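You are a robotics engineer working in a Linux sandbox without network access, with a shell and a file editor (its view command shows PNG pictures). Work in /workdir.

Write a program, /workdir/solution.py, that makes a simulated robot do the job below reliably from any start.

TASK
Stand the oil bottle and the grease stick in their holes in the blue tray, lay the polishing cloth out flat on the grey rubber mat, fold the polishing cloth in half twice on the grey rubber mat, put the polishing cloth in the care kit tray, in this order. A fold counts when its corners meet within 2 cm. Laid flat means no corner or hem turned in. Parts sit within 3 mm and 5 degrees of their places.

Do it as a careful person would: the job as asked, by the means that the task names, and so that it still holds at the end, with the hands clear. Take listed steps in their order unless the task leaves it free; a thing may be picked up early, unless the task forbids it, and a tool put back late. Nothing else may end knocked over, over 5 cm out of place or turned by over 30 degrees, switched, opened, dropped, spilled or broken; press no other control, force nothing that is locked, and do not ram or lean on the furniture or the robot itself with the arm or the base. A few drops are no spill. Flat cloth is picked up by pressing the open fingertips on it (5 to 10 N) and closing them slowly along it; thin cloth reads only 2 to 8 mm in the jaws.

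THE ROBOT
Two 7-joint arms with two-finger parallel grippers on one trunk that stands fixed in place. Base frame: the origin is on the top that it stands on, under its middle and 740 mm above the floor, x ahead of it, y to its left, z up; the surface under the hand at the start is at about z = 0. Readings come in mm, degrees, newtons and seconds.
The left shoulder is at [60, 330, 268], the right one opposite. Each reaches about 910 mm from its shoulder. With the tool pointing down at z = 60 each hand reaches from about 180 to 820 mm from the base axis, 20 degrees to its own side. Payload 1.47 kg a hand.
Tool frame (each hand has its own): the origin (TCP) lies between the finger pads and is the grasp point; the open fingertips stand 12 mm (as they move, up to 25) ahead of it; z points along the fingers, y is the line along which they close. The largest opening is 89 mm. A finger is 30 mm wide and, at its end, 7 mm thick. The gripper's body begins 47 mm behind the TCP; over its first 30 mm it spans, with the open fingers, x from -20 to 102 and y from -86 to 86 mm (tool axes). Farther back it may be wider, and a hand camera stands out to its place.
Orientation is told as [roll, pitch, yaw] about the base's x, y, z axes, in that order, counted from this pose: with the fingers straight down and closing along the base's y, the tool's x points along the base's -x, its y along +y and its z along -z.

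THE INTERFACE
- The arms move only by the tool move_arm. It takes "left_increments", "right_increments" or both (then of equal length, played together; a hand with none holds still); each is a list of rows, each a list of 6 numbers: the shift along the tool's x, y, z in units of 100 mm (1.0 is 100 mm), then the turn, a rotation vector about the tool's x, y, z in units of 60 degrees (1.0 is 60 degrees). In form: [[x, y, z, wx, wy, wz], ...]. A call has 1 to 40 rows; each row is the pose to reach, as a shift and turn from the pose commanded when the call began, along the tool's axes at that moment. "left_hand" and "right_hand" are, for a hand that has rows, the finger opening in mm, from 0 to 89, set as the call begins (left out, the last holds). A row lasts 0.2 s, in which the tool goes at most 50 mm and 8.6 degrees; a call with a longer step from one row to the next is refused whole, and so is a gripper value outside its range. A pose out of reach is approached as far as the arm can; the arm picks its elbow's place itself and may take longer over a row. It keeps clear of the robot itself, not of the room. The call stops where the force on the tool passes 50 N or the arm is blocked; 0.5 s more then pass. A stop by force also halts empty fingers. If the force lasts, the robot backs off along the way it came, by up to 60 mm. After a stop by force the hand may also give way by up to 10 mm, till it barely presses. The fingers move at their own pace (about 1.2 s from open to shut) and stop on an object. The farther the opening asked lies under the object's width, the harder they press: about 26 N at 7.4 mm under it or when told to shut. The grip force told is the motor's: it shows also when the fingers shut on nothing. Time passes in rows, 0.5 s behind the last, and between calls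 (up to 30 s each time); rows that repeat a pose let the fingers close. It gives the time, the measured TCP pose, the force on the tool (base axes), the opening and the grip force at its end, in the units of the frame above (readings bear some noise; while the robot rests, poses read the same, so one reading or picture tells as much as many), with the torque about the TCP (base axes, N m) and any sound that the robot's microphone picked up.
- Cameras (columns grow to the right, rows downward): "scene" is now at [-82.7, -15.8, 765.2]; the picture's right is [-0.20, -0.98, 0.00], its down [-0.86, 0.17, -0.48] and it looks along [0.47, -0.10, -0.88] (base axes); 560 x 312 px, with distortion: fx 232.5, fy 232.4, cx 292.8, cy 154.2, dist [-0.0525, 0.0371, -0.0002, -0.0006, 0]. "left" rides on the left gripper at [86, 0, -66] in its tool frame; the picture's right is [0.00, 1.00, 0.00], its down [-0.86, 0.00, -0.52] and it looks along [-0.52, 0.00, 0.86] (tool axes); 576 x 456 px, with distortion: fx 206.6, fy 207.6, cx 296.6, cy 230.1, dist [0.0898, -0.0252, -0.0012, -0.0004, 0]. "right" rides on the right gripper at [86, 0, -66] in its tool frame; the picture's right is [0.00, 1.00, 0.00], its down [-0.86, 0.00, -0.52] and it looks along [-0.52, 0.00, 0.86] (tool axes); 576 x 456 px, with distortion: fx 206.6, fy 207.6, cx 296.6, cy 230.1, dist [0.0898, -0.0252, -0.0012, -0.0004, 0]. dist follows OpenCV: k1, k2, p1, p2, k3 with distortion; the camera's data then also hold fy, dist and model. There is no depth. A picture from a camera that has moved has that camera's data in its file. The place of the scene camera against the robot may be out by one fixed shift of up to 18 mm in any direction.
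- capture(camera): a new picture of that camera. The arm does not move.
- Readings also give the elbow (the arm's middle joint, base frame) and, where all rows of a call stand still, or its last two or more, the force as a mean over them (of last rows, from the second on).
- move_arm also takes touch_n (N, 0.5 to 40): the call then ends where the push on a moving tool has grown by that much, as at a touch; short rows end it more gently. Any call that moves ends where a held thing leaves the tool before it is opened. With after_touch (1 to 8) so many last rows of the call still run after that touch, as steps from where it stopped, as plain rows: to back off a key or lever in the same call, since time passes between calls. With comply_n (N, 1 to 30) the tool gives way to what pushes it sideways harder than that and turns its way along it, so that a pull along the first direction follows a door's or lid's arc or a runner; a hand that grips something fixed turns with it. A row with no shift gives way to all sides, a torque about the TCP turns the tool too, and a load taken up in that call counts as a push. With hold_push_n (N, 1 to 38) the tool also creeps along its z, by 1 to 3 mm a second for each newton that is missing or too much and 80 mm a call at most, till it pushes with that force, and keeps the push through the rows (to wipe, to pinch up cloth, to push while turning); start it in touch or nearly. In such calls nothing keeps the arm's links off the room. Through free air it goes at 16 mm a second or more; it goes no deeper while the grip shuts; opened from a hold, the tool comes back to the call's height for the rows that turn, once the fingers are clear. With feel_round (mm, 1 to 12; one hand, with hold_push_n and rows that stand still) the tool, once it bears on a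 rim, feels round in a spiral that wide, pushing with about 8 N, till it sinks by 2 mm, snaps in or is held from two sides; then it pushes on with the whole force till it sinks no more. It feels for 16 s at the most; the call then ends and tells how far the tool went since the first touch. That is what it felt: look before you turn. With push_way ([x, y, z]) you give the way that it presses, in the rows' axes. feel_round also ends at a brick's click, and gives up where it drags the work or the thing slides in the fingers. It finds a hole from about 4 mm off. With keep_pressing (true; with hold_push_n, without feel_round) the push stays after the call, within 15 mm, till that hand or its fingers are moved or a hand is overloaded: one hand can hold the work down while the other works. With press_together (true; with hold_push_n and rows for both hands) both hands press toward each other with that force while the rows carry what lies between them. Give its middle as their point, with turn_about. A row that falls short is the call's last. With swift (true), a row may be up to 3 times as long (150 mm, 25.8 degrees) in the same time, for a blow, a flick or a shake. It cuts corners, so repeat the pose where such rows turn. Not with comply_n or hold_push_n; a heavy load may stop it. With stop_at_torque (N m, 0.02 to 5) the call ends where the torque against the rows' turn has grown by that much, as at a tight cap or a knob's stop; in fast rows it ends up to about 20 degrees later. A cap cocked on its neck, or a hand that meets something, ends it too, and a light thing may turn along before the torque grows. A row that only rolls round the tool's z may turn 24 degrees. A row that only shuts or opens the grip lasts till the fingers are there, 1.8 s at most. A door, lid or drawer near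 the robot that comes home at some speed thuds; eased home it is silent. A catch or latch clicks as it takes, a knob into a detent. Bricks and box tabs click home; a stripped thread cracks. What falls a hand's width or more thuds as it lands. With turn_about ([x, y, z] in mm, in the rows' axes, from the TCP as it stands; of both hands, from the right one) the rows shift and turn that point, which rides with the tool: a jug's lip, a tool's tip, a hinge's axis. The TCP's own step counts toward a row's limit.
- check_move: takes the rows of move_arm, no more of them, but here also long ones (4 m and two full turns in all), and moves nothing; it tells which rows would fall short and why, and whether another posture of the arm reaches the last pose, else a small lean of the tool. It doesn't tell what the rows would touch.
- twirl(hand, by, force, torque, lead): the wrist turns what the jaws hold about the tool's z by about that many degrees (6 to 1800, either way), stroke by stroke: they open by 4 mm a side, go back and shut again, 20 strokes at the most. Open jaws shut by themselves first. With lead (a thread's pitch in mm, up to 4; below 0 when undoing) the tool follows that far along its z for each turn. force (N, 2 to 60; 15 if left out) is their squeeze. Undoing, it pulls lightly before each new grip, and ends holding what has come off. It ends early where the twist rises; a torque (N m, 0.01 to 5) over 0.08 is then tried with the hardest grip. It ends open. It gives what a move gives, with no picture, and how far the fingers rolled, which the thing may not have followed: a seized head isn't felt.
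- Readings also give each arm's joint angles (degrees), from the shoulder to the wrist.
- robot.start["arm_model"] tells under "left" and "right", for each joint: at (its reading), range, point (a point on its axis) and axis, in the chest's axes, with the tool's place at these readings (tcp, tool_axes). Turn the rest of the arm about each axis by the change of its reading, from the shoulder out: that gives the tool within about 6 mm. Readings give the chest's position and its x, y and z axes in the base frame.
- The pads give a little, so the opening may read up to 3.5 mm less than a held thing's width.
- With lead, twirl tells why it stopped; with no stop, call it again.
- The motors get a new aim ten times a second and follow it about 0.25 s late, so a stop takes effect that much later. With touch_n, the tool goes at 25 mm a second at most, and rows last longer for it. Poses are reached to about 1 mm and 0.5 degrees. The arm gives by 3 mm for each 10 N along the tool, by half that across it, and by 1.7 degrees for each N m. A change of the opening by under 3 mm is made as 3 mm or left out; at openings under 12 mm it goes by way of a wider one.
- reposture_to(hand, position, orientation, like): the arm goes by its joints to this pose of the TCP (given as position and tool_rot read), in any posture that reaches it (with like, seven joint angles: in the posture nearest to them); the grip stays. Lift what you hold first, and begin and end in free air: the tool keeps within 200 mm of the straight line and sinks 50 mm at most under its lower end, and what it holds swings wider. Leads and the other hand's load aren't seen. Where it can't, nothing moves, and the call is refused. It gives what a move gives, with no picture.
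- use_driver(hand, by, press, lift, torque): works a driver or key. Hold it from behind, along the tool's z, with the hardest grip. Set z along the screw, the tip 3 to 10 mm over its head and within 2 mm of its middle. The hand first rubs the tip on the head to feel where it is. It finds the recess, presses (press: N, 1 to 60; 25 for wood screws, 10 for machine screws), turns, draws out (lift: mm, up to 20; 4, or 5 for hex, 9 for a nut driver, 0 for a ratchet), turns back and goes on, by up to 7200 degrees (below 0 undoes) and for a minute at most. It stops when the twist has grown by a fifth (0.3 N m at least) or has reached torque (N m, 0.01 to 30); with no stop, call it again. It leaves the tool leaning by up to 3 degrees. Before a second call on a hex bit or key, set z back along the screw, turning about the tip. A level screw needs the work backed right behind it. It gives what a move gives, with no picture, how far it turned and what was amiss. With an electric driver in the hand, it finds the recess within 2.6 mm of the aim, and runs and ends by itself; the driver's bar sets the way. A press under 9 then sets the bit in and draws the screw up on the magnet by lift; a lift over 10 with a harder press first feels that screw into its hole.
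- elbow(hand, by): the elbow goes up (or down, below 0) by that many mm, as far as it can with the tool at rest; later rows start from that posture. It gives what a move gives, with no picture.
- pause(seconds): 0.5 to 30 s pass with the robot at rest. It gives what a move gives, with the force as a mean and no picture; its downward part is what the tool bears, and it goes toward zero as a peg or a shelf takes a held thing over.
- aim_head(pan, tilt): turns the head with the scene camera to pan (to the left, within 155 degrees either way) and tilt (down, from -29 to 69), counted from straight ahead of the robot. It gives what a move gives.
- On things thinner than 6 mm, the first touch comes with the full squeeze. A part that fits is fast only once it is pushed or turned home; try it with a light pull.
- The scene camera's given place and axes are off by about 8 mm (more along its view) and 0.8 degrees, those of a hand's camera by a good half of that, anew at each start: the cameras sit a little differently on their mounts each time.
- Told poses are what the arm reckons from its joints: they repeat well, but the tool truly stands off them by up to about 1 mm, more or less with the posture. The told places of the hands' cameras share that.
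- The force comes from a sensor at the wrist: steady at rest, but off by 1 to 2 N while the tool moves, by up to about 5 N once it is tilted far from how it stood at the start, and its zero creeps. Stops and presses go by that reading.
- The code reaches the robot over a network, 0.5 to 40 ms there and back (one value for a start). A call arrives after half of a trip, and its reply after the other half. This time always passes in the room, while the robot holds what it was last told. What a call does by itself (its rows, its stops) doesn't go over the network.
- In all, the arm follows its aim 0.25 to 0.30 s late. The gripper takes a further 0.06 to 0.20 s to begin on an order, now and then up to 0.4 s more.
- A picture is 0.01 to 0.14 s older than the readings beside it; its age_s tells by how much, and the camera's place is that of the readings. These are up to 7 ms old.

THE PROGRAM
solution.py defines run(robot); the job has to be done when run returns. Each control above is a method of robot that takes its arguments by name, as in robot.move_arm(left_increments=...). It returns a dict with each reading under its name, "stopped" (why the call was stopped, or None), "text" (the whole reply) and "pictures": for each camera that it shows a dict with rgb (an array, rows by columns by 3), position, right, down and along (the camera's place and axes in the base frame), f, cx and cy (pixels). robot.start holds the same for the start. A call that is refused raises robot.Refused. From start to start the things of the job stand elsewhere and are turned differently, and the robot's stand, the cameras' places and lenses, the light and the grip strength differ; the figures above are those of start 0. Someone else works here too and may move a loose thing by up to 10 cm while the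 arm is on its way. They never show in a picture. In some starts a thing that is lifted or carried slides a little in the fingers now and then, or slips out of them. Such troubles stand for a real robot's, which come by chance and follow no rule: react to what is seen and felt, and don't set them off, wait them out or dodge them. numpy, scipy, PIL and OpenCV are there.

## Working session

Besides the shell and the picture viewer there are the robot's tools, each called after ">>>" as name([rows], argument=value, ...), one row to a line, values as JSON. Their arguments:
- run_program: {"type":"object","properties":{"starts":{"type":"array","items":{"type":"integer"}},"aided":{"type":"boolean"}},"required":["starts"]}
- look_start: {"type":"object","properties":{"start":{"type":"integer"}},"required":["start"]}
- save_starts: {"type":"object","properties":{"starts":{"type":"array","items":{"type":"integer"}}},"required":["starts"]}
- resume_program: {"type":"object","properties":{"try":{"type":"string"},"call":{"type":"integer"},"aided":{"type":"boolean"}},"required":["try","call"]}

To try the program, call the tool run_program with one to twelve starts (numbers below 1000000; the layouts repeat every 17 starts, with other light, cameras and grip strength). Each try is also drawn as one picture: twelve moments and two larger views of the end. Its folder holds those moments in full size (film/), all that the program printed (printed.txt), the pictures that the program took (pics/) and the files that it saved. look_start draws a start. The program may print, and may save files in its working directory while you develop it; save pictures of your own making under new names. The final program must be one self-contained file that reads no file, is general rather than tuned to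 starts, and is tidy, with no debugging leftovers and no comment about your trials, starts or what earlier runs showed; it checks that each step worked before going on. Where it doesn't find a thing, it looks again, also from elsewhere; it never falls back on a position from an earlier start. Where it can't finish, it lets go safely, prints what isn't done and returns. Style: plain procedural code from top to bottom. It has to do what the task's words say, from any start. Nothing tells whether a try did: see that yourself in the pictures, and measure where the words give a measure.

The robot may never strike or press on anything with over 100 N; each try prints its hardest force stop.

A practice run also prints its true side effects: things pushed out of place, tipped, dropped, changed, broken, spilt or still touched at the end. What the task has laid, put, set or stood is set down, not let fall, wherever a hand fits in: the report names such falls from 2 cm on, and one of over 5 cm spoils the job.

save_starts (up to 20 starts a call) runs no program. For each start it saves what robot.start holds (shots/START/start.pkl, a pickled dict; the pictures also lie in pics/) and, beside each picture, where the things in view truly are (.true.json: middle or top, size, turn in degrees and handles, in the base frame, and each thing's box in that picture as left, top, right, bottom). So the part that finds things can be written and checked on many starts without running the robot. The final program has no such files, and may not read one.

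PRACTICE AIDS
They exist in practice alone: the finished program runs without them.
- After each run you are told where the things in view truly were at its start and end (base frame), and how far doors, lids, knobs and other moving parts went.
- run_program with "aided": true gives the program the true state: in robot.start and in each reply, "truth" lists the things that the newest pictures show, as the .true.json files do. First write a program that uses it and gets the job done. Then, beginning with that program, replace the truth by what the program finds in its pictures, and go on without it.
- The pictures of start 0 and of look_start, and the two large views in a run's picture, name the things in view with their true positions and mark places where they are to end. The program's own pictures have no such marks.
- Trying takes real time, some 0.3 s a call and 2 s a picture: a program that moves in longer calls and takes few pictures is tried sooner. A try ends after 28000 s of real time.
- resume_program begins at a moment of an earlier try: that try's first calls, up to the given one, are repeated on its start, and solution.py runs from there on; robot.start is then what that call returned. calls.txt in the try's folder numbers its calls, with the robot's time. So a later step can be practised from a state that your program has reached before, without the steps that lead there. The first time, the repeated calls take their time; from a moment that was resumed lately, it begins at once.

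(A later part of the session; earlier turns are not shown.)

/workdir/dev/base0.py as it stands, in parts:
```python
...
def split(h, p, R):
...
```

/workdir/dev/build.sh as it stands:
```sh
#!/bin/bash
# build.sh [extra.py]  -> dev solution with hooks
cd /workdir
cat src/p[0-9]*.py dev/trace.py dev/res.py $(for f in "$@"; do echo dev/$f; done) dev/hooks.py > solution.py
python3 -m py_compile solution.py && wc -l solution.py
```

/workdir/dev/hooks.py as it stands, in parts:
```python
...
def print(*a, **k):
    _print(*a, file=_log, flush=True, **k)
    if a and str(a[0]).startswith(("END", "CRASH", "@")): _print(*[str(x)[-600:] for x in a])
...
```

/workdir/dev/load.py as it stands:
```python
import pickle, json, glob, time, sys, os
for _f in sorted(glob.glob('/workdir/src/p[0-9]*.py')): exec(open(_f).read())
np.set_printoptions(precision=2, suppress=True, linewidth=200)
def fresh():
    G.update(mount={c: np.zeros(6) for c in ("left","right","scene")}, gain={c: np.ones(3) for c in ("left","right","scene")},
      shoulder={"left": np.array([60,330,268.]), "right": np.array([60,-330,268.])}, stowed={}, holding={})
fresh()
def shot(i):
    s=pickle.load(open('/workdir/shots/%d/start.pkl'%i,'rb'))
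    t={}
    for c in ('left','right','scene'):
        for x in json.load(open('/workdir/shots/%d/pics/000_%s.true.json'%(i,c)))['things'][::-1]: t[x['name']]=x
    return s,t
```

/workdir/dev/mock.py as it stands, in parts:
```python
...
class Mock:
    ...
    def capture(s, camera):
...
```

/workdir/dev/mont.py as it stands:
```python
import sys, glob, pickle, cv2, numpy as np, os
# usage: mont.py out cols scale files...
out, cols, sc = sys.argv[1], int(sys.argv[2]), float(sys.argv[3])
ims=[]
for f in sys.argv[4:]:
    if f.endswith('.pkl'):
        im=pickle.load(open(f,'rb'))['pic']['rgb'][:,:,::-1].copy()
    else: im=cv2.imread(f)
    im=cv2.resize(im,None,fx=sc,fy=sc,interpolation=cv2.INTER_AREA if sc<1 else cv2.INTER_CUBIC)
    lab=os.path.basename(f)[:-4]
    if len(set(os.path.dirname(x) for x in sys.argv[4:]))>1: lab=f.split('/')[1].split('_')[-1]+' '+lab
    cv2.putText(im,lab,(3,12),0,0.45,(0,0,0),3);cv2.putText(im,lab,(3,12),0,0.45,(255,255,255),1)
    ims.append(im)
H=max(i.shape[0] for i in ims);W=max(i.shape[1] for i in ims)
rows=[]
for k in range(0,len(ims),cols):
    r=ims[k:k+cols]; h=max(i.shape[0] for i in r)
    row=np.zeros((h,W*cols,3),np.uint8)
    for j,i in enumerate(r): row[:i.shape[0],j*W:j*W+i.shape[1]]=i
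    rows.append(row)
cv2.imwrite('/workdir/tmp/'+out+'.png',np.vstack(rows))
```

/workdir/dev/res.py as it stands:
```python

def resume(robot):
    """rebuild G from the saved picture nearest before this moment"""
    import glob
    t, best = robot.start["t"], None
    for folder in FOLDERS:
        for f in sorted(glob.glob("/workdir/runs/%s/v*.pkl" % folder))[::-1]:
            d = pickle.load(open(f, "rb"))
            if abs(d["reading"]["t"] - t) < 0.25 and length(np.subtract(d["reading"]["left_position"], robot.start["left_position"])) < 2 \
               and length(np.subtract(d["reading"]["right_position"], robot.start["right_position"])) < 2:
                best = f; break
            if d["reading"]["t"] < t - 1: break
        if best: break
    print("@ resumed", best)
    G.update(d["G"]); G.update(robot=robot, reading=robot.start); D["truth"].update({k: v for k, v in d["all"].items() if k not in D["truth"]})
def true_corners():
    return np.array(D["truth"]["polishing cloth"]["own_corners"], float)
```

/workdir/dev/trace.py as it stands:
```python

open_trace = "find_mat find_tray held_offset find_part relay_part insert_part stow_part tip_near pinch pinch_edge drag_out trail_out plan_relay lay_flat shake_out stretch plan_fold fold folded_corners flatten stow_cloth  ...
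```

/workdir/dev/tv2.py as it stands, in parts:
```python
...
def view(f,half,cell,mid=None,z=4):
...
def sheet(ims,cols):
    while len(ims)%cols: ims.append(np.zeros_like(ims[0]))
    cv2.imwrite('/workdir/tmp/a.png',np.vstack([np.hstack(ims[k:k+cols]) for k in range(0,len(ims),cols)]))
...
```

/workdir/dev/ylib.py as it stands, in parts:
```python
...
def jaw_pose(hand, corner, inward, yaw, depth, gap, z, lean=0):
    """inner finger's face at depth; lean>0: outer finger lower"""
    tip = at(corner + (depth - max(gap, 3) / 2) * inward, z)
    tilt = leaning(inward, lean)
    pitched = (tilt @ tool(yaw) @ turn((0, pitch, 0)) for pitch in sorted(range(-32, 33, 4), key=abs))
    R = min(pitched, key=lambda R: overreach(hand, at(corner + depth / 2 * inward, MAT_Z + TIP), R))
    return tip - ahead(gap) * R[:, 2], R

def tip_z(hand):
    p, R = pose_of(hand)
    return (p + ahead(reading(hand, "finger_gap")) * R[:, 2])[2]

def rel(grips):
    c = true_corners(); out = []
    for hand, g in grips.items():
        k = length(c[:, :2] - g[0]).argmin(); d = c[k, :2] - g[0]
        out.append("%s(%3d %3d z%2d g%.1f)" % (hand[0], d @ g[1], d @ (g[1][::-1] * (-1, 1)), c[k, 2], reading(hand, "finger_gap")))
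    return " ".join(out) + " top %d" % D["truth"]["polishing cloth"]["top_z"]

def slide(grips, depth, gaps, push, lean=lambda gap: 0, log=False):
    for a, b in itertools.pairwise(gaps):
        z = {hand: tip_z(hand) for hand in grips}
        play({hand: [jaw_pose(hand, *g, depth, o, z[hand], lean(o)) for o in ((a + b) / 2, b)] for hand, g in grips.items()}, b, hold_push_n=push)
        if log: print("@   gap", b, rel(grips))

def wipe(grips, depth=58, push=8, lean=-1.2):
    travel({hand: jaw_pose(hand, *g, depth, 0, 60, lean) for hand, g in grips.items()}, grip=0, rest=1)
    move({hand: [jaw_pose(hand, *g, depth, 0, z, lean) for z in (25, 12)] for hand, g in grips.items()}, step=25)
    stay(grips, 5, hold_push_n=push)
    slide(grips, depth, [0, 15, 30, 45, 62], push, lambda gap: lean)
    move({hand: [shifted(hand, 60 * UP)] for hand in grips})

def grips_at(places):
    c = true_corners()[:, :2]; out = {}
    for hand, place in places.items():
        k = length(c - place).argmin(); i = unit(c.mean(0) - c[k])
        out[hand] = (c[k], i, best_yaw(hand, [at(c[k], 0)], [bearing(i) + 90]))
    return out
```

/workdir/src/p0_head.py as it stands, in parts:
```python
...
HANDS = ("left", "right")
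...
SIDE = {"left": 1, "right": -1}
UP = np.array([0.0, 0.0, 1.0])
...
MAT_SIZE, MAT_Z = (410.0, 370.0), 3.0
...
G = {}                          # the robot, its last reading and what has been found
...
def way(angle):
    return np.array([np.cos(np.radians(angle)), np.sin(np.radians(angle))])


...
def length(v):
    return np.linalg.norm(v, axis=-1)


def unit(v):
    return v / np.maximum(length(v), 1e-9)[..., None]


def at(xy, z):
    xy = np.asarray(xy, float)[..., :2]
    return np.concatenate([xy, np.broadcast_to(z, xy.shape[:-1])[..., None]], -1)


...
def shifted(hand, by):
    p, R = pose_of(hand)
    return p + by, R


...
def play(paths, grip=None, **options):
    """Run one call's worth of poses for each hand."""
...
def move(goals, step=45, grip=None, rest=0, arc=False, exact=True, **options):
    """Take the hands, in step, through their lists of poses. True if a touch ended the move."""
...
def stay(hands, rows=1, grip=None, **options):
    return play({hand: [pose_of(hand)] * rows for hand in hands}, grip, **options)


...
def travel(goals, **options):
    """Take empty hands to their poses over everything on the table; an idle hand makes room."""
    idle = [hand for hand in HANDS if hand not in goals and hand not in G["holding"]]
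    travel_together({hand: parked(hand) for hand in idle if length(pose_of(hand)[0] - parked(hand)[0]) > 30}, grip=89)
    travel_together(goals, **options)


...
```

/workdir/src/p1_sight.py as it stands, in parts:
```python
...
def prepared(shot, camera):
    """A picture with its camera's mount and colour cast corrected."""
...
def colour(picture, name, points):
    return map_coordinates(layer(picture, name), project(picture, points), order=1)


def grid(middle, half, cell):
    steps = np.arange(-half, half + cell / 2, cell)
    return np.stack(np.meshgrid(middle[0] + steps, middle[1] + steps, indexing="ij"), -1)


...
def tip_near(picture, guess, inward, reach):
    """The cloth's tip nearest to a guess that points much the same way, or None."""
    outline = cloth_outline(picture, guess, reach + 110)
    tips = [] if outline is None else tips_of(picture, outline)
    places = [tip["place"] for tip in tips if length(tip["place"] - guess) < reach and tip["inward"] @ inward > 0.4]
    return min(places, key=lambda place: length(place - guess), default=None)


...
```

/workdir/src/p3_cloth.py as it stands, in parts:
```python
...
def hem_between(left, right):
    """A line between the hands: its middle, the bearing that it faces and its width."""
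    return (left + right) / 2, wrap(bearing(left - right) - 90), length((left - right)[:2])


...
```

>>> resume_program(try="042_start0", call=217, aided=true)

```text
start 0: the program ran to its end; ended at 537 s after 89 calls; force stops 0; side effects: none; picture: runs/045_start0/film.png
truly, at the start (base frame, mm): rail oil bottle middle [362.0, -334.0, 47.0], turned -113.0 degrees; grease stick middle [228.0, -424.0, 32.0], turned -62.0 degrees; polishing cloth middle [166.0, -133.0, 21.0], its own corners [[68.0, -195.0, 1.0], [131.0, -88.0, 1.0], [266.0, -163.0, 1.0], [211.0, -272.0, 1.0]], 29% lying open; grey rubber mat top [491.0, 4.0, 3.0], turned 45.0 degrees; care kit tray top [767.0, 223.0, 4.0], turned 45.0 degrees
truly, at the end (base frame, mm): rail oil bottle middle [617.0, 277.0, 53.0], turned -34.0 degrees; polishing cloth middle [490.0, -5.0, 7.0], its own corners [[720.0, -2.0, 4.0], [484.0, 202.0, 4.0], [337.0, 13.0, 4.0], [480.0, -226.0, 7.0]], 85% lying open; grey rubber mat top [491.0, 4.0, 3.0], turned 45.0 degrees; care kit tray top [768.0, 223.0, 4.0], turned 45.0 degrees; care kit tray middle [746.0, 244.0, 15.0], turned 45.0 degrees
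0 g2.5) top 26
@   gap 15 l( 37   1 z 4 g15.1) r( 46 -13 z 4 g15.1) top 21
@   gap 30 l( 12   0 z 4 g36.4) r( 44 -13 z 9 g31.0) top 19
@   gap 45 l(  7   0 z 4 g45.4) r( 43 -13 z 7 g45.7) top 19
@   gap 62 l(  5   0 z 6 g63.4) r( 43 -14 z 7 g62.6) top 19
@  after l(  5  -1 z 8 g61.9) r( 41 -18 z 4 g61.6) top 19
@ trial 14 48 8 l(  0   0 z 8 g61.9) r(  0   0 z 4 g61.6) top 19
@   gap 42 l(  3   1 z 4 g40.3) r(-17  23 z 4 g42.1) top 19
@   gap 36 l(  9   0 z 4 g35.6) r(-17  22 z 4 g35.6) top 19
@   gap 24 l( 23   0 z 4 g23.8) r( -8  21 z 9 g23.8) top 22
@   gap 12 l( 34   1 z 4 g10.8) r(  5  26 z 7 g15.5) top 23
@   gap 0 l( 41   2 z 4 g3.2) r( 10  29 z 4 g3.6) top 24
@  up l( 76  39 z92 g2.9) r( 73  -4 z69 g2.5) top 123
@  down l( 34   3 z 4 g2.9) r( 27  39 z 5 g2.5) top 23
@   gap 15 l( 30   4 z 4 g15.1) r( 28  40 z 4 g15.5) top 25
@   gap 30 l( 12   4 z 4 g31.0) r( 33  48 z 4 g31.0) top 26
@   gap 45 l(  3   2 z 4 g45.7) r( 33  48 z 4 g45.7) top 26
@   gap 62 l(  7   1 z 9 g62.6) r( 33  48 z 4 g63.4) top 26
@  after l(  7   1 z 7 g61.6) r( 29  43 z 4 g61.6) top 28
@ trial 20 44 10 l(  0   0 z 7 g61.6) r(  0   0 z 4 g61.6) top 28
@   gap 32 l( 11   1 z 4 g32.0) r(  0   0 z 4 g31.0) top 23
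@   gap 20 l( 16   1 z 4 g20.2) r(  0   0 z 4 g20.2) top 24
@   gap 0 l( 35  -1 z 4 g4.0) r(  7   2 z13 g2.9) top 28
@  up l( 90  30 z90 g2.9) r( 65 -39 z56 g2.5) top 131
@  down l( 56  -2 z 3 g3.2) r( 41 -17 z 4 g2.5) top 29
@   gap 15 l( 56  -2 z 3 g15.5) r( 41 -17 z 4 g15.5) top 33
@   gap 30 l( 43  -2 z 4 g31.0) r( 38 -16 z 4 g30.2) top 32
@   gap 45 l( 25  -3 z 4 g46.1) r( 24 -15 z 4 g46.1) top 33
@   gap 58 l( 21  -4 z 4 g59.8) r( 24 -15 z 4 g59.8) top 34
@  after l( 20  -5 z 4 g58.0) r( 24 -15 z 4 g58.0) top 44
@ trial 14 40 6 l(  0   0 z 4 g58.0) r(  0   0 z 4 g58.0) top 44
@   gap 28 l( -1   1 z 4 g28.4) r(  1  -1 z 7 g27.7) top 25
@   gap 16 l( 15   0 z 4 g15.5) r( 14  -2 z16 g16.9) top 26
@   gap 0 l( 26  -1 z 4 g2.5) r( 21  -7 z20 g4.0) top 27
@  up l( 70  30 z94 g2.5) r( 61 -16 z68 g3.6) top 127
@  down l( 29   0 z 4 g2.5) r( 26   2 z 4 g3.6) top 30
@   gap 15 l( 28   0 z 4 g15.5) r( 23   2 z 4 g14.8) top 28
@   gap 30 l( 17  -1 z 4 g29.9) r( 15   2 z 4 g29.9) top 27
@   gap 45 l(  2  -2 z 3 g45.4) r(  4   1 z 4 g45.7) top 29
@   gap 54 l(  1  -1 z 3 g54.7) r(  0   0 z 4 g54.4) top 26
@  after l( -6  -4 z 4 g54.0) r( -1   0 z 4 g53.6) top 35
END C [[720,-2,4],[484,202,4],[337,13,4],[480,-226,7]] top 35 open 0.85 r [617 277  53] t0 g [713 374  38] t0 real 459
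```

```bash
cd /workdir && grep "^@" runs/045_start0/log.txt | head -11; sed -n 14,34p runs/045_start0/log.txt | cut -c1-215; python3 dev/mont.py a 3 0.75 $(ls runs/045_start0/pics/*.png | tail -16 | head -6) ; ls runs/045_start0/pics | tail -18 | tr '\n' ' '
```

```text
@ resumed /workdir/runs/042_start0/v042_r_look_at_cloth-find_cloth-folde.pkl
@ trial 14 48 8 l(  0   0 z13 g61.6) r(  0   0 z 4 g88.6) top 15
@   gap 36 l(  7   1 z 4 g36.0) r( 10   1 z 3 g36.4) top 17
@   gap 24 l( 22   0 z 4 g22.7) r( 23   0 z 3 g23.8) top 20
@   gap 12 l( 35   0 z 4 g11.5) r( 38  -1 z 3 g10.4) top 21
@   gap 0 l( 43   0 z 4 g3.2) r( 48  -3 z 4 g2.5) top 25
@  up l( 84  37 z92 g2.9) r( 80 -43 z101 g2.5) top 128
@  down l( 41   1 z 4 g2.9) r( 46  -4 z10 g2.5) top 26
@   gap 15 l( 37   1 z 4 g15.1) r( 46 -13 z 4 g15.1) top 21
@   gap 30 l( 12   0 z 4 g36.4) r( 44 -13 z 9 g31.0) top 19
@   gap 45 l(  7   0 z 4 g45.4) r( 43 -13 z 7 g45.7) top 19
  448.1 move_arm | l [492.7 191.2  27.5] [  0   0 178] F[-4  2 10] g48.2/1 | r [287.5   6.   27.7] [  0   0 -91] F[0 0 6] g47.2/0  C [[718,0,4],[494,230,4],[253,6,3],[486,-227,7]] top 13 open 0.99
  449.7 move_arm<slide | l [494.2 188.3  29. ] [  0   0 178] F[-1  5  8] g36.0/3 | r [290.1   5.8  29.3] [  0   0 -90] F[-3  1 10] g36.4/4  C [[718,0,4],[495,221,4],[259,6,3],[486,-227,7]] top 17 open 0.98
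@   gap 36 l(  7   1 z 4 g36.0) r( 10   1 z 3 g36.4) top 17
  451.2 move_arm<slide | l [493.  179.1  29.7] [  0   0 178] F[1 6 8] g22.7/2 | r [296.4   4.4  29.9] [  0   0 -91] F[-5  2  8] g23.8/2  C [[718,0,4],[494,206,4],[271,4,3],[486,-227,7]] top 20 open 0.96
@   gap 24 l( 22   0 z 4 g22.7) r( 23   0 z 3 g23.8) top 20
  452.7 move_arm<slide | l [491.8 172.8  29.5] [  0   0 178] F[1 5 8] g11.5/2 | r [304.7   3.1  29.9] [  0   0 -91] F[-4  0  8] g10.4/2  C [[718,0,4],[493,194,4],[286,3,3],[486,-227,7]] top 21 open 0.93
@   gap 12 l( 35   0 z 4 g11.5) r( 38  -1 z 3 g10.4) top 21
  454.2 move_arm<slide | l [491.7 168.8  29.3] [  0   0 178] F[0 5 8] g3.2/5 | r [308.9   3.6  29.5] [  0   0 -90] F[-3 -3 10] g2.5/10  C [[718,0,4],[492,186,4],[296,1,4],[486,-227,7]] top 25 open 0.92
@   gap 0 l( 43   0 z 4 g3.2) r( 48  -3 z 4 g2.5) top 25
  455.2 move_arm | l [489.4 165.5  50.3] [  0   0 178] F[0 0 0] g2.9/5 | r [309.7   3.2  51.7] [  0   0 -91] F[0 0 0] g2.5/10  C [[719,0,4],[492,176,7],[295,-5,19],[486,-227,7]] top 43 open 0.92
  457.0 move_arm | l [527.2 132.  135.2] [  0   0 178] F[0 0 0] g2.9/4 | r [342.4 -31.9 134.4] [  0   0 -91] F[0 0 0] g2.5/10  C [[719,0,4],[529,143,92],[328,-40,101],[486,-227,7]] top 128 open 0.76
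@  up l( 84  37 z92 g2.9) r( 80 -43 z101 g2.5) top 128
  PIC v001_l_
  PIC v002_r_
  458.7 move_arm | l [492.3 168.7  36.4] [  0   0 178] F[1 0 0] g2.9/5 | r [309.1   4.9  38.5] [  0   0 -91] F[1 1 4] g2.5/10  C [[719,-1,4],[493,180,4],[292,-3,12],[486,-227,7]] top 29 open 0.91
  460.3 move_arm | l [492.7 169.2  29.4] [  0   0 178] F[-2  1  9] g2.9/4 | r [309.5   6.4  36.6] [  0   0 -91] F[2 2 7] g2.5/11  C [[719,-1,4],[494,187,4],[294,0,10],[486,-227,7]] top 26 open 0.91
@  down l( 41   1 z 4 g2.9) r( 46  -4 z10 g2.5) top 26
  461.3 move_arm<slide | l [493.  171.1  29.6] [  0   0 178] F[ 0 -4  5] g15.1/1 | r [300.9   1.5  33.1] [  0   0 -91] F[1 0 0] g15.1/0  C [[719,-1,4],[494,191,4],[294,-9,4],[486,-227,7]] top 21 open 0.92
@   gap 15 l( 37   1 z 4 g15.1) r( 46 -13 z 4 g15.1) top 21
  462.8 move_arm<slide | l [493.  184.3  28.9] [  0   0 178] F[-1  0  9] g36.4/4 | r [296.9   4.7  30.1] [  0   0 -91] F[ 1 -4  8] g31.0/1  C [[719,-1,4],[494,216,4],[292,-9,9],[486,-227,7]] top 19 open 0.94
@   gap 30 l( 12   0 z 4 g36.4) r( 44 -13 z 9 g31.0) top 19
309_right.json 309_right.png 319_left.json 319_left.png 320_right.json 320_right.png 328_left.json 328_left.png 329_right.json 329_right.png 339_left.json 339_left.png 340_right.json 340_right.png 348_left.json 348_left.png 349_right.json 349_right.png 
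```

View /workdir/tmp/a.png

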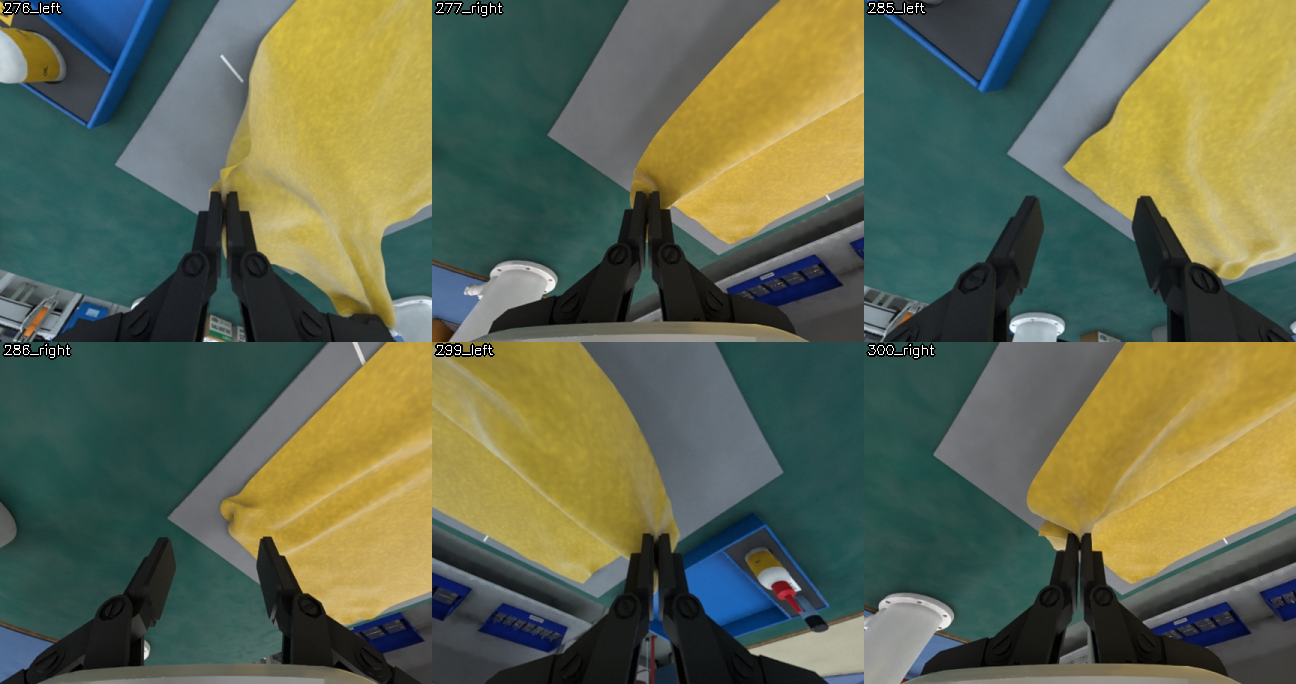

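```bash
cd /workdir && cat >> dev/ylib.py <<'EOF'

def spread(grips, outer=22, gap=40, push=8, z0=0):
    """outer finger's inner face lands `outer` inside the flat corner"""
    depth = outer + gap
    move({hand: [jaw_pose(hand, *g, depth, gap, z0 + 50)] for hand, g in grips.items()}, grip=gap, rest=1)
    move({hand: [jaw_pose(hand, *g, depth, gap, z0 + z) for z in (28, 11)] for hand, g in grips.items()}, step=20)
    stay(grips, 5, hold_push_n=push)
    a = rel(grips)
    slide(grips, depth, [gap, gap + 12, gap + 24, gap + 34], push)
    move({hand: [shifted(hand, 60 * UP)] for hand in grips}, rest=1)
    return a

def trial(P, depth=42, height=20, lean=0, style="air", outer=26):
    grips = grips_at(P); out = "@ d%d h%d lean%d %s" % (depth, height, lean, style)
    gap = depth + 12; tilt = lambda gap: np.degrees(np.arctan2(1.3, max(gap, 12) + 7))
    travel({hand: jaw_pose(hand, *g, depth, gap, 60, tilt(gap)) for hand, g in grips.items()}, grip=gap, rest=1)
    move({hand: [jaw_pose(hand, *g, depth, gap, z, tilt(gap)) for z in (25, 10)] for hand, g in grips.items()}, step=25)
    stay(grips, 5, hold_push_n=7)
    slide(grips, depth, [gap] + [g for g in (38, 25, 14, 0) if g < gap - 6], 7, tilt)
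    body = unit(sum(g[1] for g in grips.values()))
    move({hand: [jaw_pose(hand, g[0] + s * body, *g[1:], depth, 0, z) for s, z in ((3, 30), (30, 90))] for hand, g in grips.items()}, step=30)
    grips = {hand: (g[0] - 4 * body, *g[1:]) for hand, g in grips.items()}
    move({hand: [jaw_pose(hand, g[0] + s * body, *g[1:], depth, 0, 3 + z, -lean) for s, z in ((8, 45), (0, height))] for hand, g in grips.items()}, step=25, rest=1)
    out += "\n@   held " + rel(grips)
    if style == "air":
        stay(grips, 4, 45)
    else:
        stay(grips, 4, hold_push_n=6)
        for a, b in itertools.pairwise((0, 14, 26)):
            z = {hand: tip_z(hand) for hand in grips}
            play({hand: [jaw_pose(hand, *g, depth + max(o, 3) - 3, o, z[hand], -2) for o in ((a + b) / 2, b)] for hand, g in grips.items()}, b, hold_push_n=6)
    move({hand: [shifted(hand, 45 * UP)] for hand in grips}, rest=1)
    out += "\n@   free " + rel(grips)
    for hand in grips: capture(hand)
    out += "\n@   down " + spread(grips, outer)
    out += "\n@   done " + rel(grips)
    for hand in grips: capture(hand)
    print(out)
NR = {"left": (250, 5), "right": (490, -230)}
LF = {"left": (490, 237), "right": (720, 0)}
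EOF
cat > dev/y2.py <<'EOF'
def run(robot):
    resume(robot)
    wipe({"left": (np.array([490, 237.]), way(-90), 180)})
    trial(NR, 42, 22); trial(LF, 42, 22); trial(NR, 42, 22, 35); trial(LF, 30, 22)
EOF
dev/build.sh ylib.py y2.py
```

```text
1580 solution.py
```

>>> resume_program(try="042_start0", call=217, aided=true)

```text
start 0: the program ran to its end; ended at 515 s after 67 calls; force stops 0; side effects: ck cloth is still touched; picture: runs/046_start0/film.png
truly, at the start (base frame, mm): rail oil bottle middle [362.0, -334.0, 47.0], turned -113.0 degrees; grease stick middle [228.0, -424.0, 32.0], turned -62.0 degrees; polishing cloth middle [166.0, -133.0, 21.0], its own corners [[68.0, -195.0, 1.0], [131.0, -88.0, 1.0], [266.0, -163.0, 1.0], [211.0, -272.0, 1.0]], 29% lying open; grey rubber mat top [491.0, 4.0, 3.0], turned 45.0 degrees; care kit tray top [767.0, 223.0, 4.0], turned 45.0 degrees
truly, at the end (base frame, mm): rail oil bottle middle [617.0, 277.0, 53.0], turned -34.0 degrees; polishing cloth middle [485.0, -1.0, 15.0], its own corners [[722.0, -5.0, 4.0], [492.0, 228.0, 10.0], [294.0, 10.0, 56.0], [489.0, -191.0, 52.0]], 93% lying open; grey rubber mat top [491.0, 4.0, 3.0], turned 45.0 degrees; parts box middle [-51.0, 180.0, 23.0], turned 43.0 degrees
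@ resumed /workdir/runs/042_start0/v042_r_look_at_cloth-find_cloth-folde.pkl
@ d42 h22 lean0 air
@   held l( 39   0 z24 g2.5) r( 39   0 z33 g2.2) top 46
@   free l(  6   0 z 4 g45.4) r(  2   2 z 4 g44.6) top 14
@   down l(  5   0 z 4 g38.5) r(  2   1 z 4 g40.3) top 14
@   done l(  0   0 z 4 g74.2) r( -8   2 z 4 g74.2) top 14
@ d42 h22 lean0 air
@   held l( 40   1 z54 g2.5) r( 39   2 z21 g2.2) top 54
@   free l(  8   1 z17 g45.4) r( 15  -6 z 7 g45.4) top 21
@   down l(  2   1 z 4 g40.0) r(  3  -1 z 4 g41.0) top 13
@   done l(  0   0 z 9 g73.4) r( -2   0 z 4 g73.4) top 13
CRASH 0, 22)
                                          ~~~~~^^^^^^^^^^^^^^^^
  File "solution.py", line 1491, in trial
    move({hand: [jaw_pose(hand, g[0] + s * body, *g[1:], depth, 0, 3 + z, -lean) for s, z in ((8, 45), (0, height))] for hand, g in grips.items()}, step=25, rest=1)
    ~~~~^^^^^^^^^^^^^^^^^^^^^^^^^^^^^^^^^^^^^^^^^^^^^^^^^^^^^^^^^^^^^^^^^^^^^^^^^^^^^^^^^^^^^^^^^^^^^^^^^^^^^^^^^^^^^^^^^^^^^^^^^^^^^^^^^^^^^^^^^^^^^^^^^^^^^^^^^^^^
  File "solution.py", line 270, in move
    raise RuntimeError("the %s hand fell short of its aim" % hand)
RuntimeError: the left hand fell short of its aim

END C [[722,-5,4],[492,228,10],[294,10,56],[489,-191,52]] top 67 open 0.93 r [617 277  53] t0 g [713 374  38] t0 real 292
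```

```bash
cd /workdir && cat > dev/y2.py <<'EOF'
def run(robot):
    resume(robot)
    wipe({"left": (np.array([490, 237.]), way(-90), 180)})
    for depth, height in ((42, 18), (42, 24), (32, 20), (42, 18)):
        trial(NR, depth, height, outer=depth * 0.55); trial(LF, depth, height, outer=depth * 0.55)
EOF
dev/build.sh ylib.py y2.py
```

```text
1581 solution.py
```

>>> resume_program(try="042_start0", call=217, aided=true)

```text
start 0: the program ran to its end; ended at 675 s after 200 calls; force stops 0; side effects: none; picture: runs/047_start0/film.png
truly, at the start (base frame, mm): rail oil bottle middle [362.0, -334.0, 47.0], turned -113.0 degrees; grease stick middle [228.0, -424.0, 32.0], turned -62.0 degrees; polishing cloth middle [166.0, -133.0, 21.0], its own corners [[68.0, -195.0, 1.0], [131.0, -88.0, 1.0], [266.0, -163.0, 1.0], [211.0, -272.0, 1.0]], 29% lying open; grey rubber mat top [491.0, 4.0, 3.0], turned 45.0 degrees; care kit tray top [767.0, 223.0, 4.0], turned 45.0 degrees
truly, at the end (base frame, mm): rail oil bottle middle [617.0, 277.0, 53.0], turned -34.0 degrees; polishing cloth middle [485.0, -2.0, 5.0], its own corners [[712.0, 14.0, 4.0], [492.0, 229.0, 10.0], [248.0, -1.0, 4.0], [493.0, -230.0, 4.0]], 94% lying open; grey rubber mat top [491.0, 4.0, 3.0], turned 45.0 degrees; care kit tray top [768.0, 223.0, 4.0], turned 45.0 degrees; care kit tray middle [746.0, 244.0, 15.0], turned 45.0 degrees; ball bearing middle [469.0, 623.0, 11.0], turned 52.0 degrees
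@ resumed /workdir/runs/042_start0/v042_r_look_at_cloth-find_cloth-folde.pkl
@ d42 h18 lean0 air
@   held l( 39   0 z20 g2.5) r( 39   0 z28 g2.5) top 40
@   free l( 12  -6 z 6 g44.3) r( 12   1 z 4 g44.6) top 20
@   down l( 12  -6 z 3 g40.0) r(  7   2 z 4 g40.0) top 17
@   done l(  3  -4 z 4 g73.4) r( -1   3 z 4 g73.4) top 18
@ d42 h18 lean0 air
@   held l( 40   0 z31 g2.5) r( 40   0 z16 g2.2) top 39
@   free l( 11   0 z12 g45.4) r( 12  -2 z 6 g44.3) top 19
@   down l(  8  -1 z 4 g40.0) r(  5   0 z 4 g40.3) top 17
@   done l(  4  -1 z11 g74.2) r( -3   0 z 4 g74.2) top 16
@ d42 h24 lean0 air
@   held l( 38   4 z26 g2.2) r( 39   0 z28 g2.5) top 42
@   free l(  4  -1 z 4 g45.4) r( 13  -1 z 4 g45.4) top 17
@   down l(  2   0 z 4 g40.3) r(  6   0 z 4 g39.6) top 15
@   done l( -4   0 z 4 g73.4) r( -1   1 z 4 g73.4) top 15
@ d42 h24 lean0 air
@   held l( 40   0 z39 g2.2) r( 39   0 z23 g2.9) top 47
@   free l(  9   1 z14 g44.6) r( 10  -5 z 4 g44.6) top 18
@   down l(  6   0 z 4 g40.0) r(  4  -3 z 4 g40.7) top 14
@   done l(  2   1 z11 g73.4) r(  0  -2 z 4 g74.2) top 15
@ d32 h20 lean0 air
@   held l( 15  -6 z 4 g0.0) r( 29   0 z23 g2.2) top 34
@   free l( 15  -6 z 4 g44.6) r( 11  -1 z 4 g44.3) top 19
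@   down l( 15  -6 z 3 g40.3) r( 10  -2 z 3 g40.0) top 19
@   done l( 14  -6 z 4 g73.4) r(  1  -3 z 4 g73.4) top 17
@ d32 h20 lean0 air
@   held l( 30   0 z36 g2.5) r( 13  -5 z 4 g0.7) top 45
@   free l(  6   3 z10 g44.3) r( 13  -5 z 4 g45.7) top 34
@   down l(  4   4 z 3 g40.0) r( 13  -5 z 4 g40.3) top 32
@   done l(  1   2 z11 g74.2) r( 13  -5 z 4 g74.2) top 33
@ d42 h18 lean0 air
@   held l( 39   1 z26 g2.2) r( 39   0 z21 g2.9) top 36
@   free l(  0   1 z 4 g45.7) r( 16  -5 z 4 g44.3) top 30
@   down l(  0   1 z 4 g39.6) r( 17  -8 z 3 g40.3) top 30
@   done l( -9   0 z 4 g74.2) r(  6  -7 z 4 g73.4) top 30
@ d42 h18 lean0 air
@   held l( 40   0 z50 g2.2) r( 35 -14 z 5 g1.4) top 50
@   free l(  5   0 z17 g44.6) r( 17  -8 z 4 g44.6) top 20
@   down l( -1   1 z 4 g40.0) r( 16  -8 z 3 g40.3) top 20
@   done l( -3  -1 z10 g73.4) r(  3  -7 z 4 g73.4) top 20
END C [[712,14,4],[492,229,10],[248,-1,4],[493,-230,4]] top 20 open 0.94 r [617 277  53] t0 g [713 374  38] t0 real 864
```

```bash
cd /workdir && python3 dev/mont.py a 4 0.58 $(ls runs/047_start0/pics/*.png | tail -32 | head -8) $(ls runs/047_start0/pics/*.png | tail -4)
```

```text
(no output)
```

View /workdir/tmp/a.png

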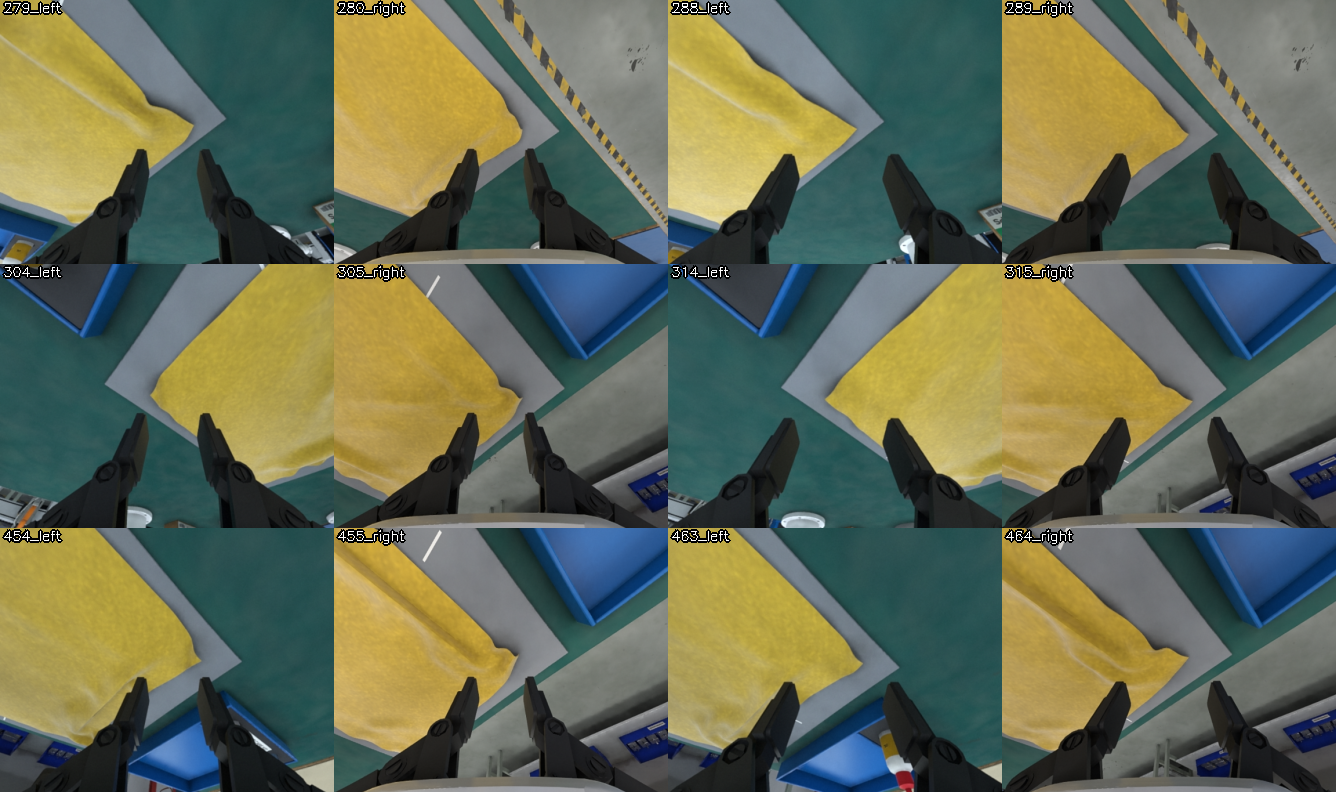

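```bash
cd /workdir
grep -n -B7 -A3 "force on\|passed" runs/042_start9/log.txt | grep -v "^--" | cut -c1-230 | grep -A12 -B8 "slide\|<pinch" | grep -B8 -A3 -i "50 N\|force" | head -40; cat > tmp/t5.py <<'EOF'
exec(open('/workdir/dev/tv2.py').read().split("if __name__")[0])
fs=sorted(glob.glob('runs/042_start*/v*_[lr]_lower_corner*.pkl'))
print(len(fs),[f[9:22] for f in fs])
ims=[]
for f in fs[:15]:
    d=pickle.load(open(f,'rb')); ims.append(view(f,270,2,mid=np.array(d['G']['mat'][0])))
sheet(ims,5)
EOF
python3 tmp/t5.py
```

```text
91-  156.5 move_arm<seat_part | l [714.6 372.8 100.9] [  0   0 154] F[ 0  0 -1] g21.6/27  r [619 277  53] t0 g [715 373  79] t1
92:  160.4 move_arm<seat_part | l [713.8 373.7  59.9] [  0   0 154] F[0 0 0] g21.6/27 stopped in row 15 (left hand): the force on the tool changed by as much as was asked; the  r [619 277  53] t0 g [714 374  38] t0
93-  162.0 move_arm<release | l [713.8 373.7  59.9] [  0   0 154] F[ 0  0 -1] g41.6/0  r [619 277  53] t0 g [714 374  38] t0
94-  163.3 move_arm<open_and_rise | l [713.8 374.3 142.7] [  0   0 154] F[0 0 0] g41.6/0  r [619 277  53] t0 g [714 374  38] t0
95->> insert_part (grease stick, [451.9 -35.5   3. ], <(49, 4)>) -> None (cpu 0.7, real 254)
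118-  206.0 move_arm<travel | r [276.6 -35.5 114.8] [  1   0 -43] F[0 0 0] g54.1/0  
119-  PIC v029_r_pinch-pinch_tip-shake_out
120->> tip_near (<>, [265.5 -45.5], [0.7 0.7], 25) -> [266.1 -46.8] (cpu 0.0, real 392)
121-  207.5 move_arm<pinch | r [276.4 -36.3  35.7] [  1   0 -43] F[0 0 0] g54.1/0  C [[267,-47,4],[337,161,2],[397,209,3],[360,18,4]] top 69 open 0.35
122-  209.1 move_arm<pinch | r [277.9 -34.8  25.5] [  2   0 -43] F[ 1 -1  8] g54.9/2  C [[267,-47,4],[337,162,2],[397,209,3],[360,18,4]] top 69 open 0.35
123-  210.2 move_arm<pinch | r [276.8 -36.   26.4] [  2   0 -44] F[-10 -13  18] g49.7/28  C [[266,-47,4],[337,162,2],[397,209,3],[360,18,4]] top 69 open 0.35
124-  211.2 move_arm<pinch | r [278.3 -34.4  25.6] [  1   0 -44] F[-19 -24  12] g53.3/28  C [[266,-47,4],[337,162,2],[397,209,3],[360,18,4]] top 69 open 0.35
125:  212.0 move_arm<pinch | r [278.8 -33.1  27.1] [  1   0 -44] F[-2  0  5] g48.9/0 stopped in row 2 (right hand): the force on the tool passed its limit at 50 N (the reading C [[265,-48,4],[337,162,2],[397,209,3],[360,18,4]] top
126-  213.7 move_arm<pinch | r [294.5 -16.6  29.2] [  4   0 -43] F[2 2 5] g2.1/27  C [[295,-16,4],[337,161,3],[397,209,3],[360,19,4]] top 69 open 0.34
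127->> pinch ({right: ([266.1 -46.8], [0.7 0.7], 316.84)}, one layer) -> None (cpu 0.2, real 425)
128-  216.1 move_arm<carry_hem | l [441.4 233.6 347.8] [  0   0 138] F[ 0  0 -1] g3.1/3 | r [303.5  -3.9 344.7] [ -1   0 -43] F[0 0 0] g2.1/28  C [[303,-4,319],[388,217,177],[418,226,253],[387,118,86]] top 363 open 0.24
129-  218.3 move_arm<carry_hem | l [400.2 137.5 365.6] [  0   0 168] F[ 0  0 -1] g3.1/4 | r [ 399.9 -136.9  364.4] [  0   0 -13] F[0 0 0] g2.1/28  C [[400,-137,340],[371,98,194],[383,121,269],[410,10,105]] top 380 open 0.23
130:  221.1 move_arm<carry_hem | l [399.6 180.7 365.8] [  0   0 168] F[ 0 -2 -1] g3.6/4 | r [ 399.8 -180.6  365. ] [  0   0 -13] F[0 2 0] g2.1/28 stopped in row 11 (right hand): the force on the tool changed by as much as was aske
131->> stretch () -> 353.24 (cpu 0.0, real 457)
132-  227.2 move_arm<carry_hem | l [293.  101.2  47.9] [  0   0 168] F[ 0 -1  0] g3.6/5 | r [ 292.8 -252.9   47.4] [  0   0 -13] F[0 2 0] g2.1/28  C [[293,-253,23],[412,9,4],[340,93,14],[499,-39,14]] top 59 open 0.46
133->> trail_out (353.24) -> ([291.9 -75.5], [1. 0.]) (cpu 0.8, real 486)
143-  240.2 move_arm<pinch | l [490.4 -40.5  27.8] [ 2  0 89] F[-1  2  9] g38.7/4  C [[294,-253,23],[409,5,4],[341,85,8],[498,-39,14]] top 39 open 0.54
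144-  241.2 move_arm<pinch | l [483.9 -40.3  28.6] [ 2  0 89] F[1 1 8] g25.2/0  C [[294,-253,23],[409,5,4],[341,85,8],[491,-39,14]] top 39 open 0.54
145-  242.1 move_arm<pinch | l [477.9 -40.3  28.8] [ 3  0 90] F[2 1 7] g12.0/0  C [[294,-253,23],[409,5,4],[341,85,8],[473,-42,17]] top 39 open 0.53
146-  243.1 move_arm<pinch | l [472.6 -40.1  28.7] [ 4  0 90] F[ 4 -1  4] g2.3/9  C [[294,-253,23],[409,5,4],[341,85,8],[473,-43,21]] top 39 open 0.53
147->> pinch ({left: ([511.2 -40.3], [-1.  0.], 449.40)}, one layer) -> None (cpu 0.1, real 542)
148-  245.5 move_arm<carry_hem | l [374.7  19.6 344.2] [ 0  0 90] F[0 0 0] g2.3/9 | r [ 219.5 -167.9  347.5] [ -5   3 -13] F[0 0 0] g2.1/28  C [[219,-170,323],[144,-151,36],[416,21,20],[375,18,336]] top 336 open 0.21
149-  248.1 move_arm<carry_hem | l [400.8 122.8 365.4] [  0   0 129] F[0 0 0] g2.3/9 | r [ 401.1 -122.9  364.1] [ 0  0 21] F[0 0 0] g2.1/28  C [[402,-123,339],[376,-162,48],[429,145,37],[402,122,357]] top 357 open 0.21
150:  250.0 move_arm<carry_hem | l [400.6 145.7 365. ] [  0   0 129] F[ 0 -1 -1] g2.3/9 | r [ 400.6 -145.1  364.8] [ 0  0 18] F[0 1 0] g2.1/28 stopped in row 7 (right hand): the force on the tool changed by as much as was asked; t
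151->> stretch () -> 282.91 (cpu 0.0, real 572)
152-  253.0 move_arm<carry_hem | l [453.8 242.1 352.6] [ 0  0 84] F[0 0 0] g2.3/9 | r [255.5  42.8 352.3] [  0   0 -27] F[0 0 0] g2.1/28  C [[256,42,328],[244,21,35],[484,228,23],[454,240,345]] top 345 open 0.15
153-  257.2 move_arm<carry_hem | l [690.7   5.2  31.9] [ 0  0 84] F[0 0 0] g2.3/9 | r [ 490.1 -194.6   30.6] [  0   0 -28] F[0 0 0] g2.1/28  C [[490,-195,6],[257,1,4],[487,243,4],[691,3,24]] top 24 open 0.95
13 ['start13/v042_', 'start13/v043_', 'start14/v054_', 'start14/v055_', 'start2/v041_l', 'start2/v042_r', 'start4/v046_l', 'start4/v047_r', 'start9/v036_l', 'start9/v037_r', 'start9/v041_l', 'start9/v042_r', 'start9/v043_l']
```

View /workdir/tmp/a.png

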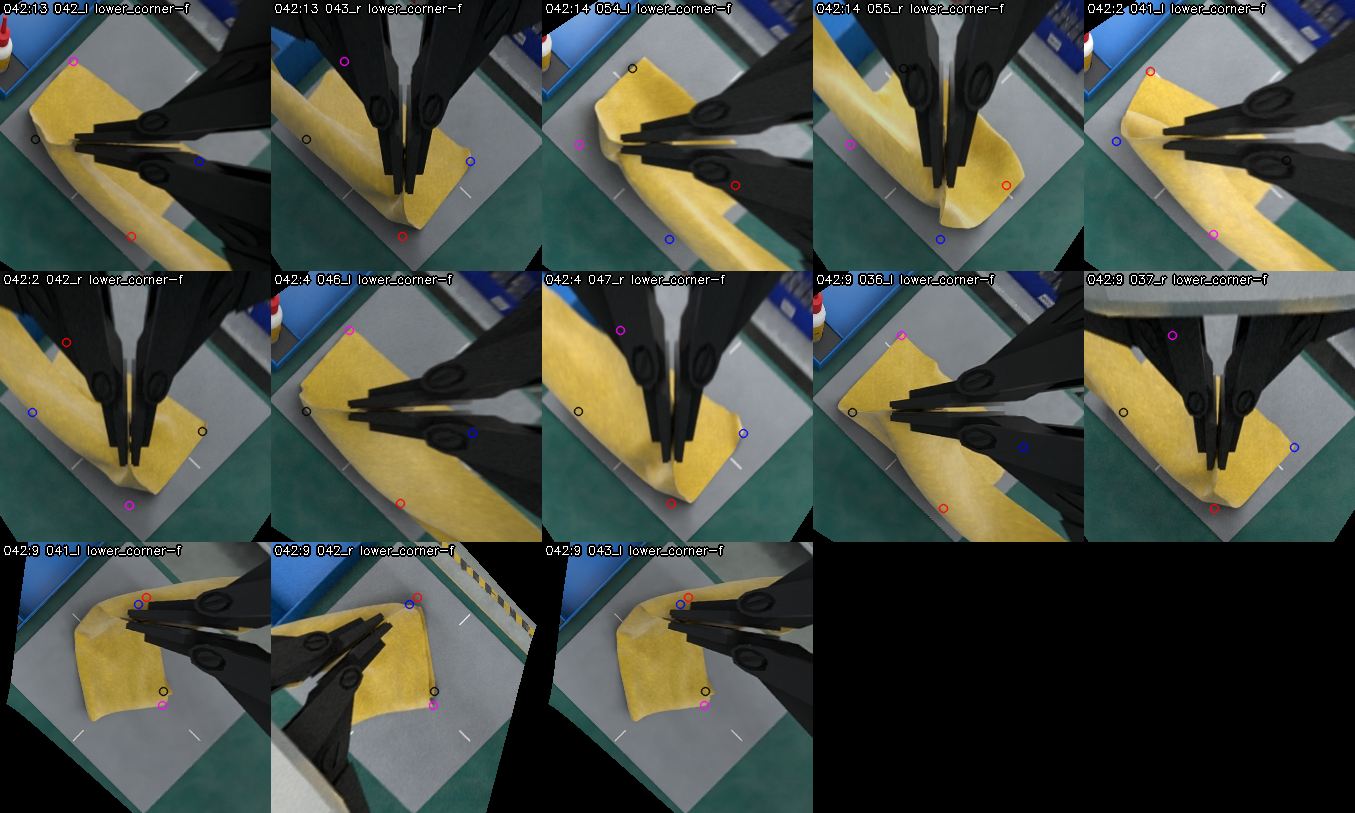

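```bash
cd /workdir && cat > tmp/t6.py <<'EOF'
exec(open('/workdir/dev/load.py').read())
import re
def farthest(picture, guess, outward, reach):
    ground = grid(guess, reach, 1.0)
    cloth = cv2.GaussianBlur(colour(picture, "yellow", at(ground, MAT_Z + 1)), (0, 0), 0.8) > 0.5
    points = ground[cv2.morphologyEx(np.uint8(cloth), cv2.MORPH_OPEN, np.ones((3,3),np.uint8)) > 0]
    s = points @ outward
    tip = points[s > s.max() - 3].mean(0)
    return tip + (s.max() - tip @ outward) * outward
for f in sorted(glob.glob('runs/042_start*/v*_[lr]_lower_corner*.pkl')):
    d=pickle.load(open(f,'rb')); G.update(d['G']); G['reading']=d['reading']; pic=prepared(d['pic'],d['cam']); hand=d['cam']
    c=np.array(d['all']['polishing cloth']['own_corners']); low=c[np.argsort(c[:,2])[:2]]
    mid,facing,w=hem_between(*map(fingertips,HANDS)); side=np.sign((mid[:2]-low[:,:2].mean(0))@way(facing)); body=side*way(facing)
    W=330 if w>200 else 165; out=SIDE[hand]*way(facing+90)
    guess=mid[:2]-195*body+W/2*out
    t=farthest(pic,guess,unit(out-body),70); k=length(low[:,:2]-t).argmin()
    m=tip_near(pic,guess,unit(body-out),70)
    B=np.c_[body,out]
    print(f[9:23],'truth-guess',((low[k,:2]-guess)@B).round(),'z',low[k,2],'ext-truth',((t-low[k,:2])@B).round(),'meet-truth',None if m is None else ((m-low[k,:2])@B).round())
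EOF
python3 tmp/t6.py
```

```text
start13/v042_l truth-guess [31. 27.] z 8.0 ext-truth [-1. -0.] meet-truth [-1.  2.]
start13/v043_r truth-guess [ -6. -39.] z 4.0 ext-truth [-3. -4.] meet-truth [-11.  -4.]
start14/v054_l truth-guess [16. -7.] z 4.0 ext-truth [-29.  -2.] meet-truth [-31.   0.]
start14/v055_r truth-guess [ 37. -12.] z 10.0 ext-truth [-38.   8.] meet-truth [-38.  13.]
start2/v041_l_ truth-guess [53. 23.] z 7.0 ext-truth [ 1. -0.] meet-truth [6. 1.]
start2/v042_r_ truth-guess [-13. -34.] z 14.0 ext-truth [-10.  -1.] meet-truth [-15.   3.]
start4/v046_l_ truth-guess [20. 24.] z 11.0 ext-truth [-5. -1.] meet-truth [-5.  2.]
start4/v047_r_ truth-guess [ -9. -35.] z 4.0 ext-truth [ 2. -6.] meet-truth [-16. -24.]
start9/v036_l_ truth-guess [14.  3.] z 7.0 ext-truth [-3. -2.] meet-truth [-3. -0.]
start9/v037_r_ truth-guess [-0. -1.] z 4.0 ext-truth [ 2. -3.] meet-truth [ 0. -2.]
start9/v041_l_ truth-guess [ -20. -121.] z 4.0 ext-truth [  8. 145.] meet-truth [ 10. 147.]
start9/v042_r_ truth-guess [  5. -35.] z 4.0 ext-truth [-6. -5.] meet-truth None
start9/v043_l_ truth-guess [ -20. -121.] z 4.0 ext-truth [  8. 145.] meet-truth [ 10. 147.]
```

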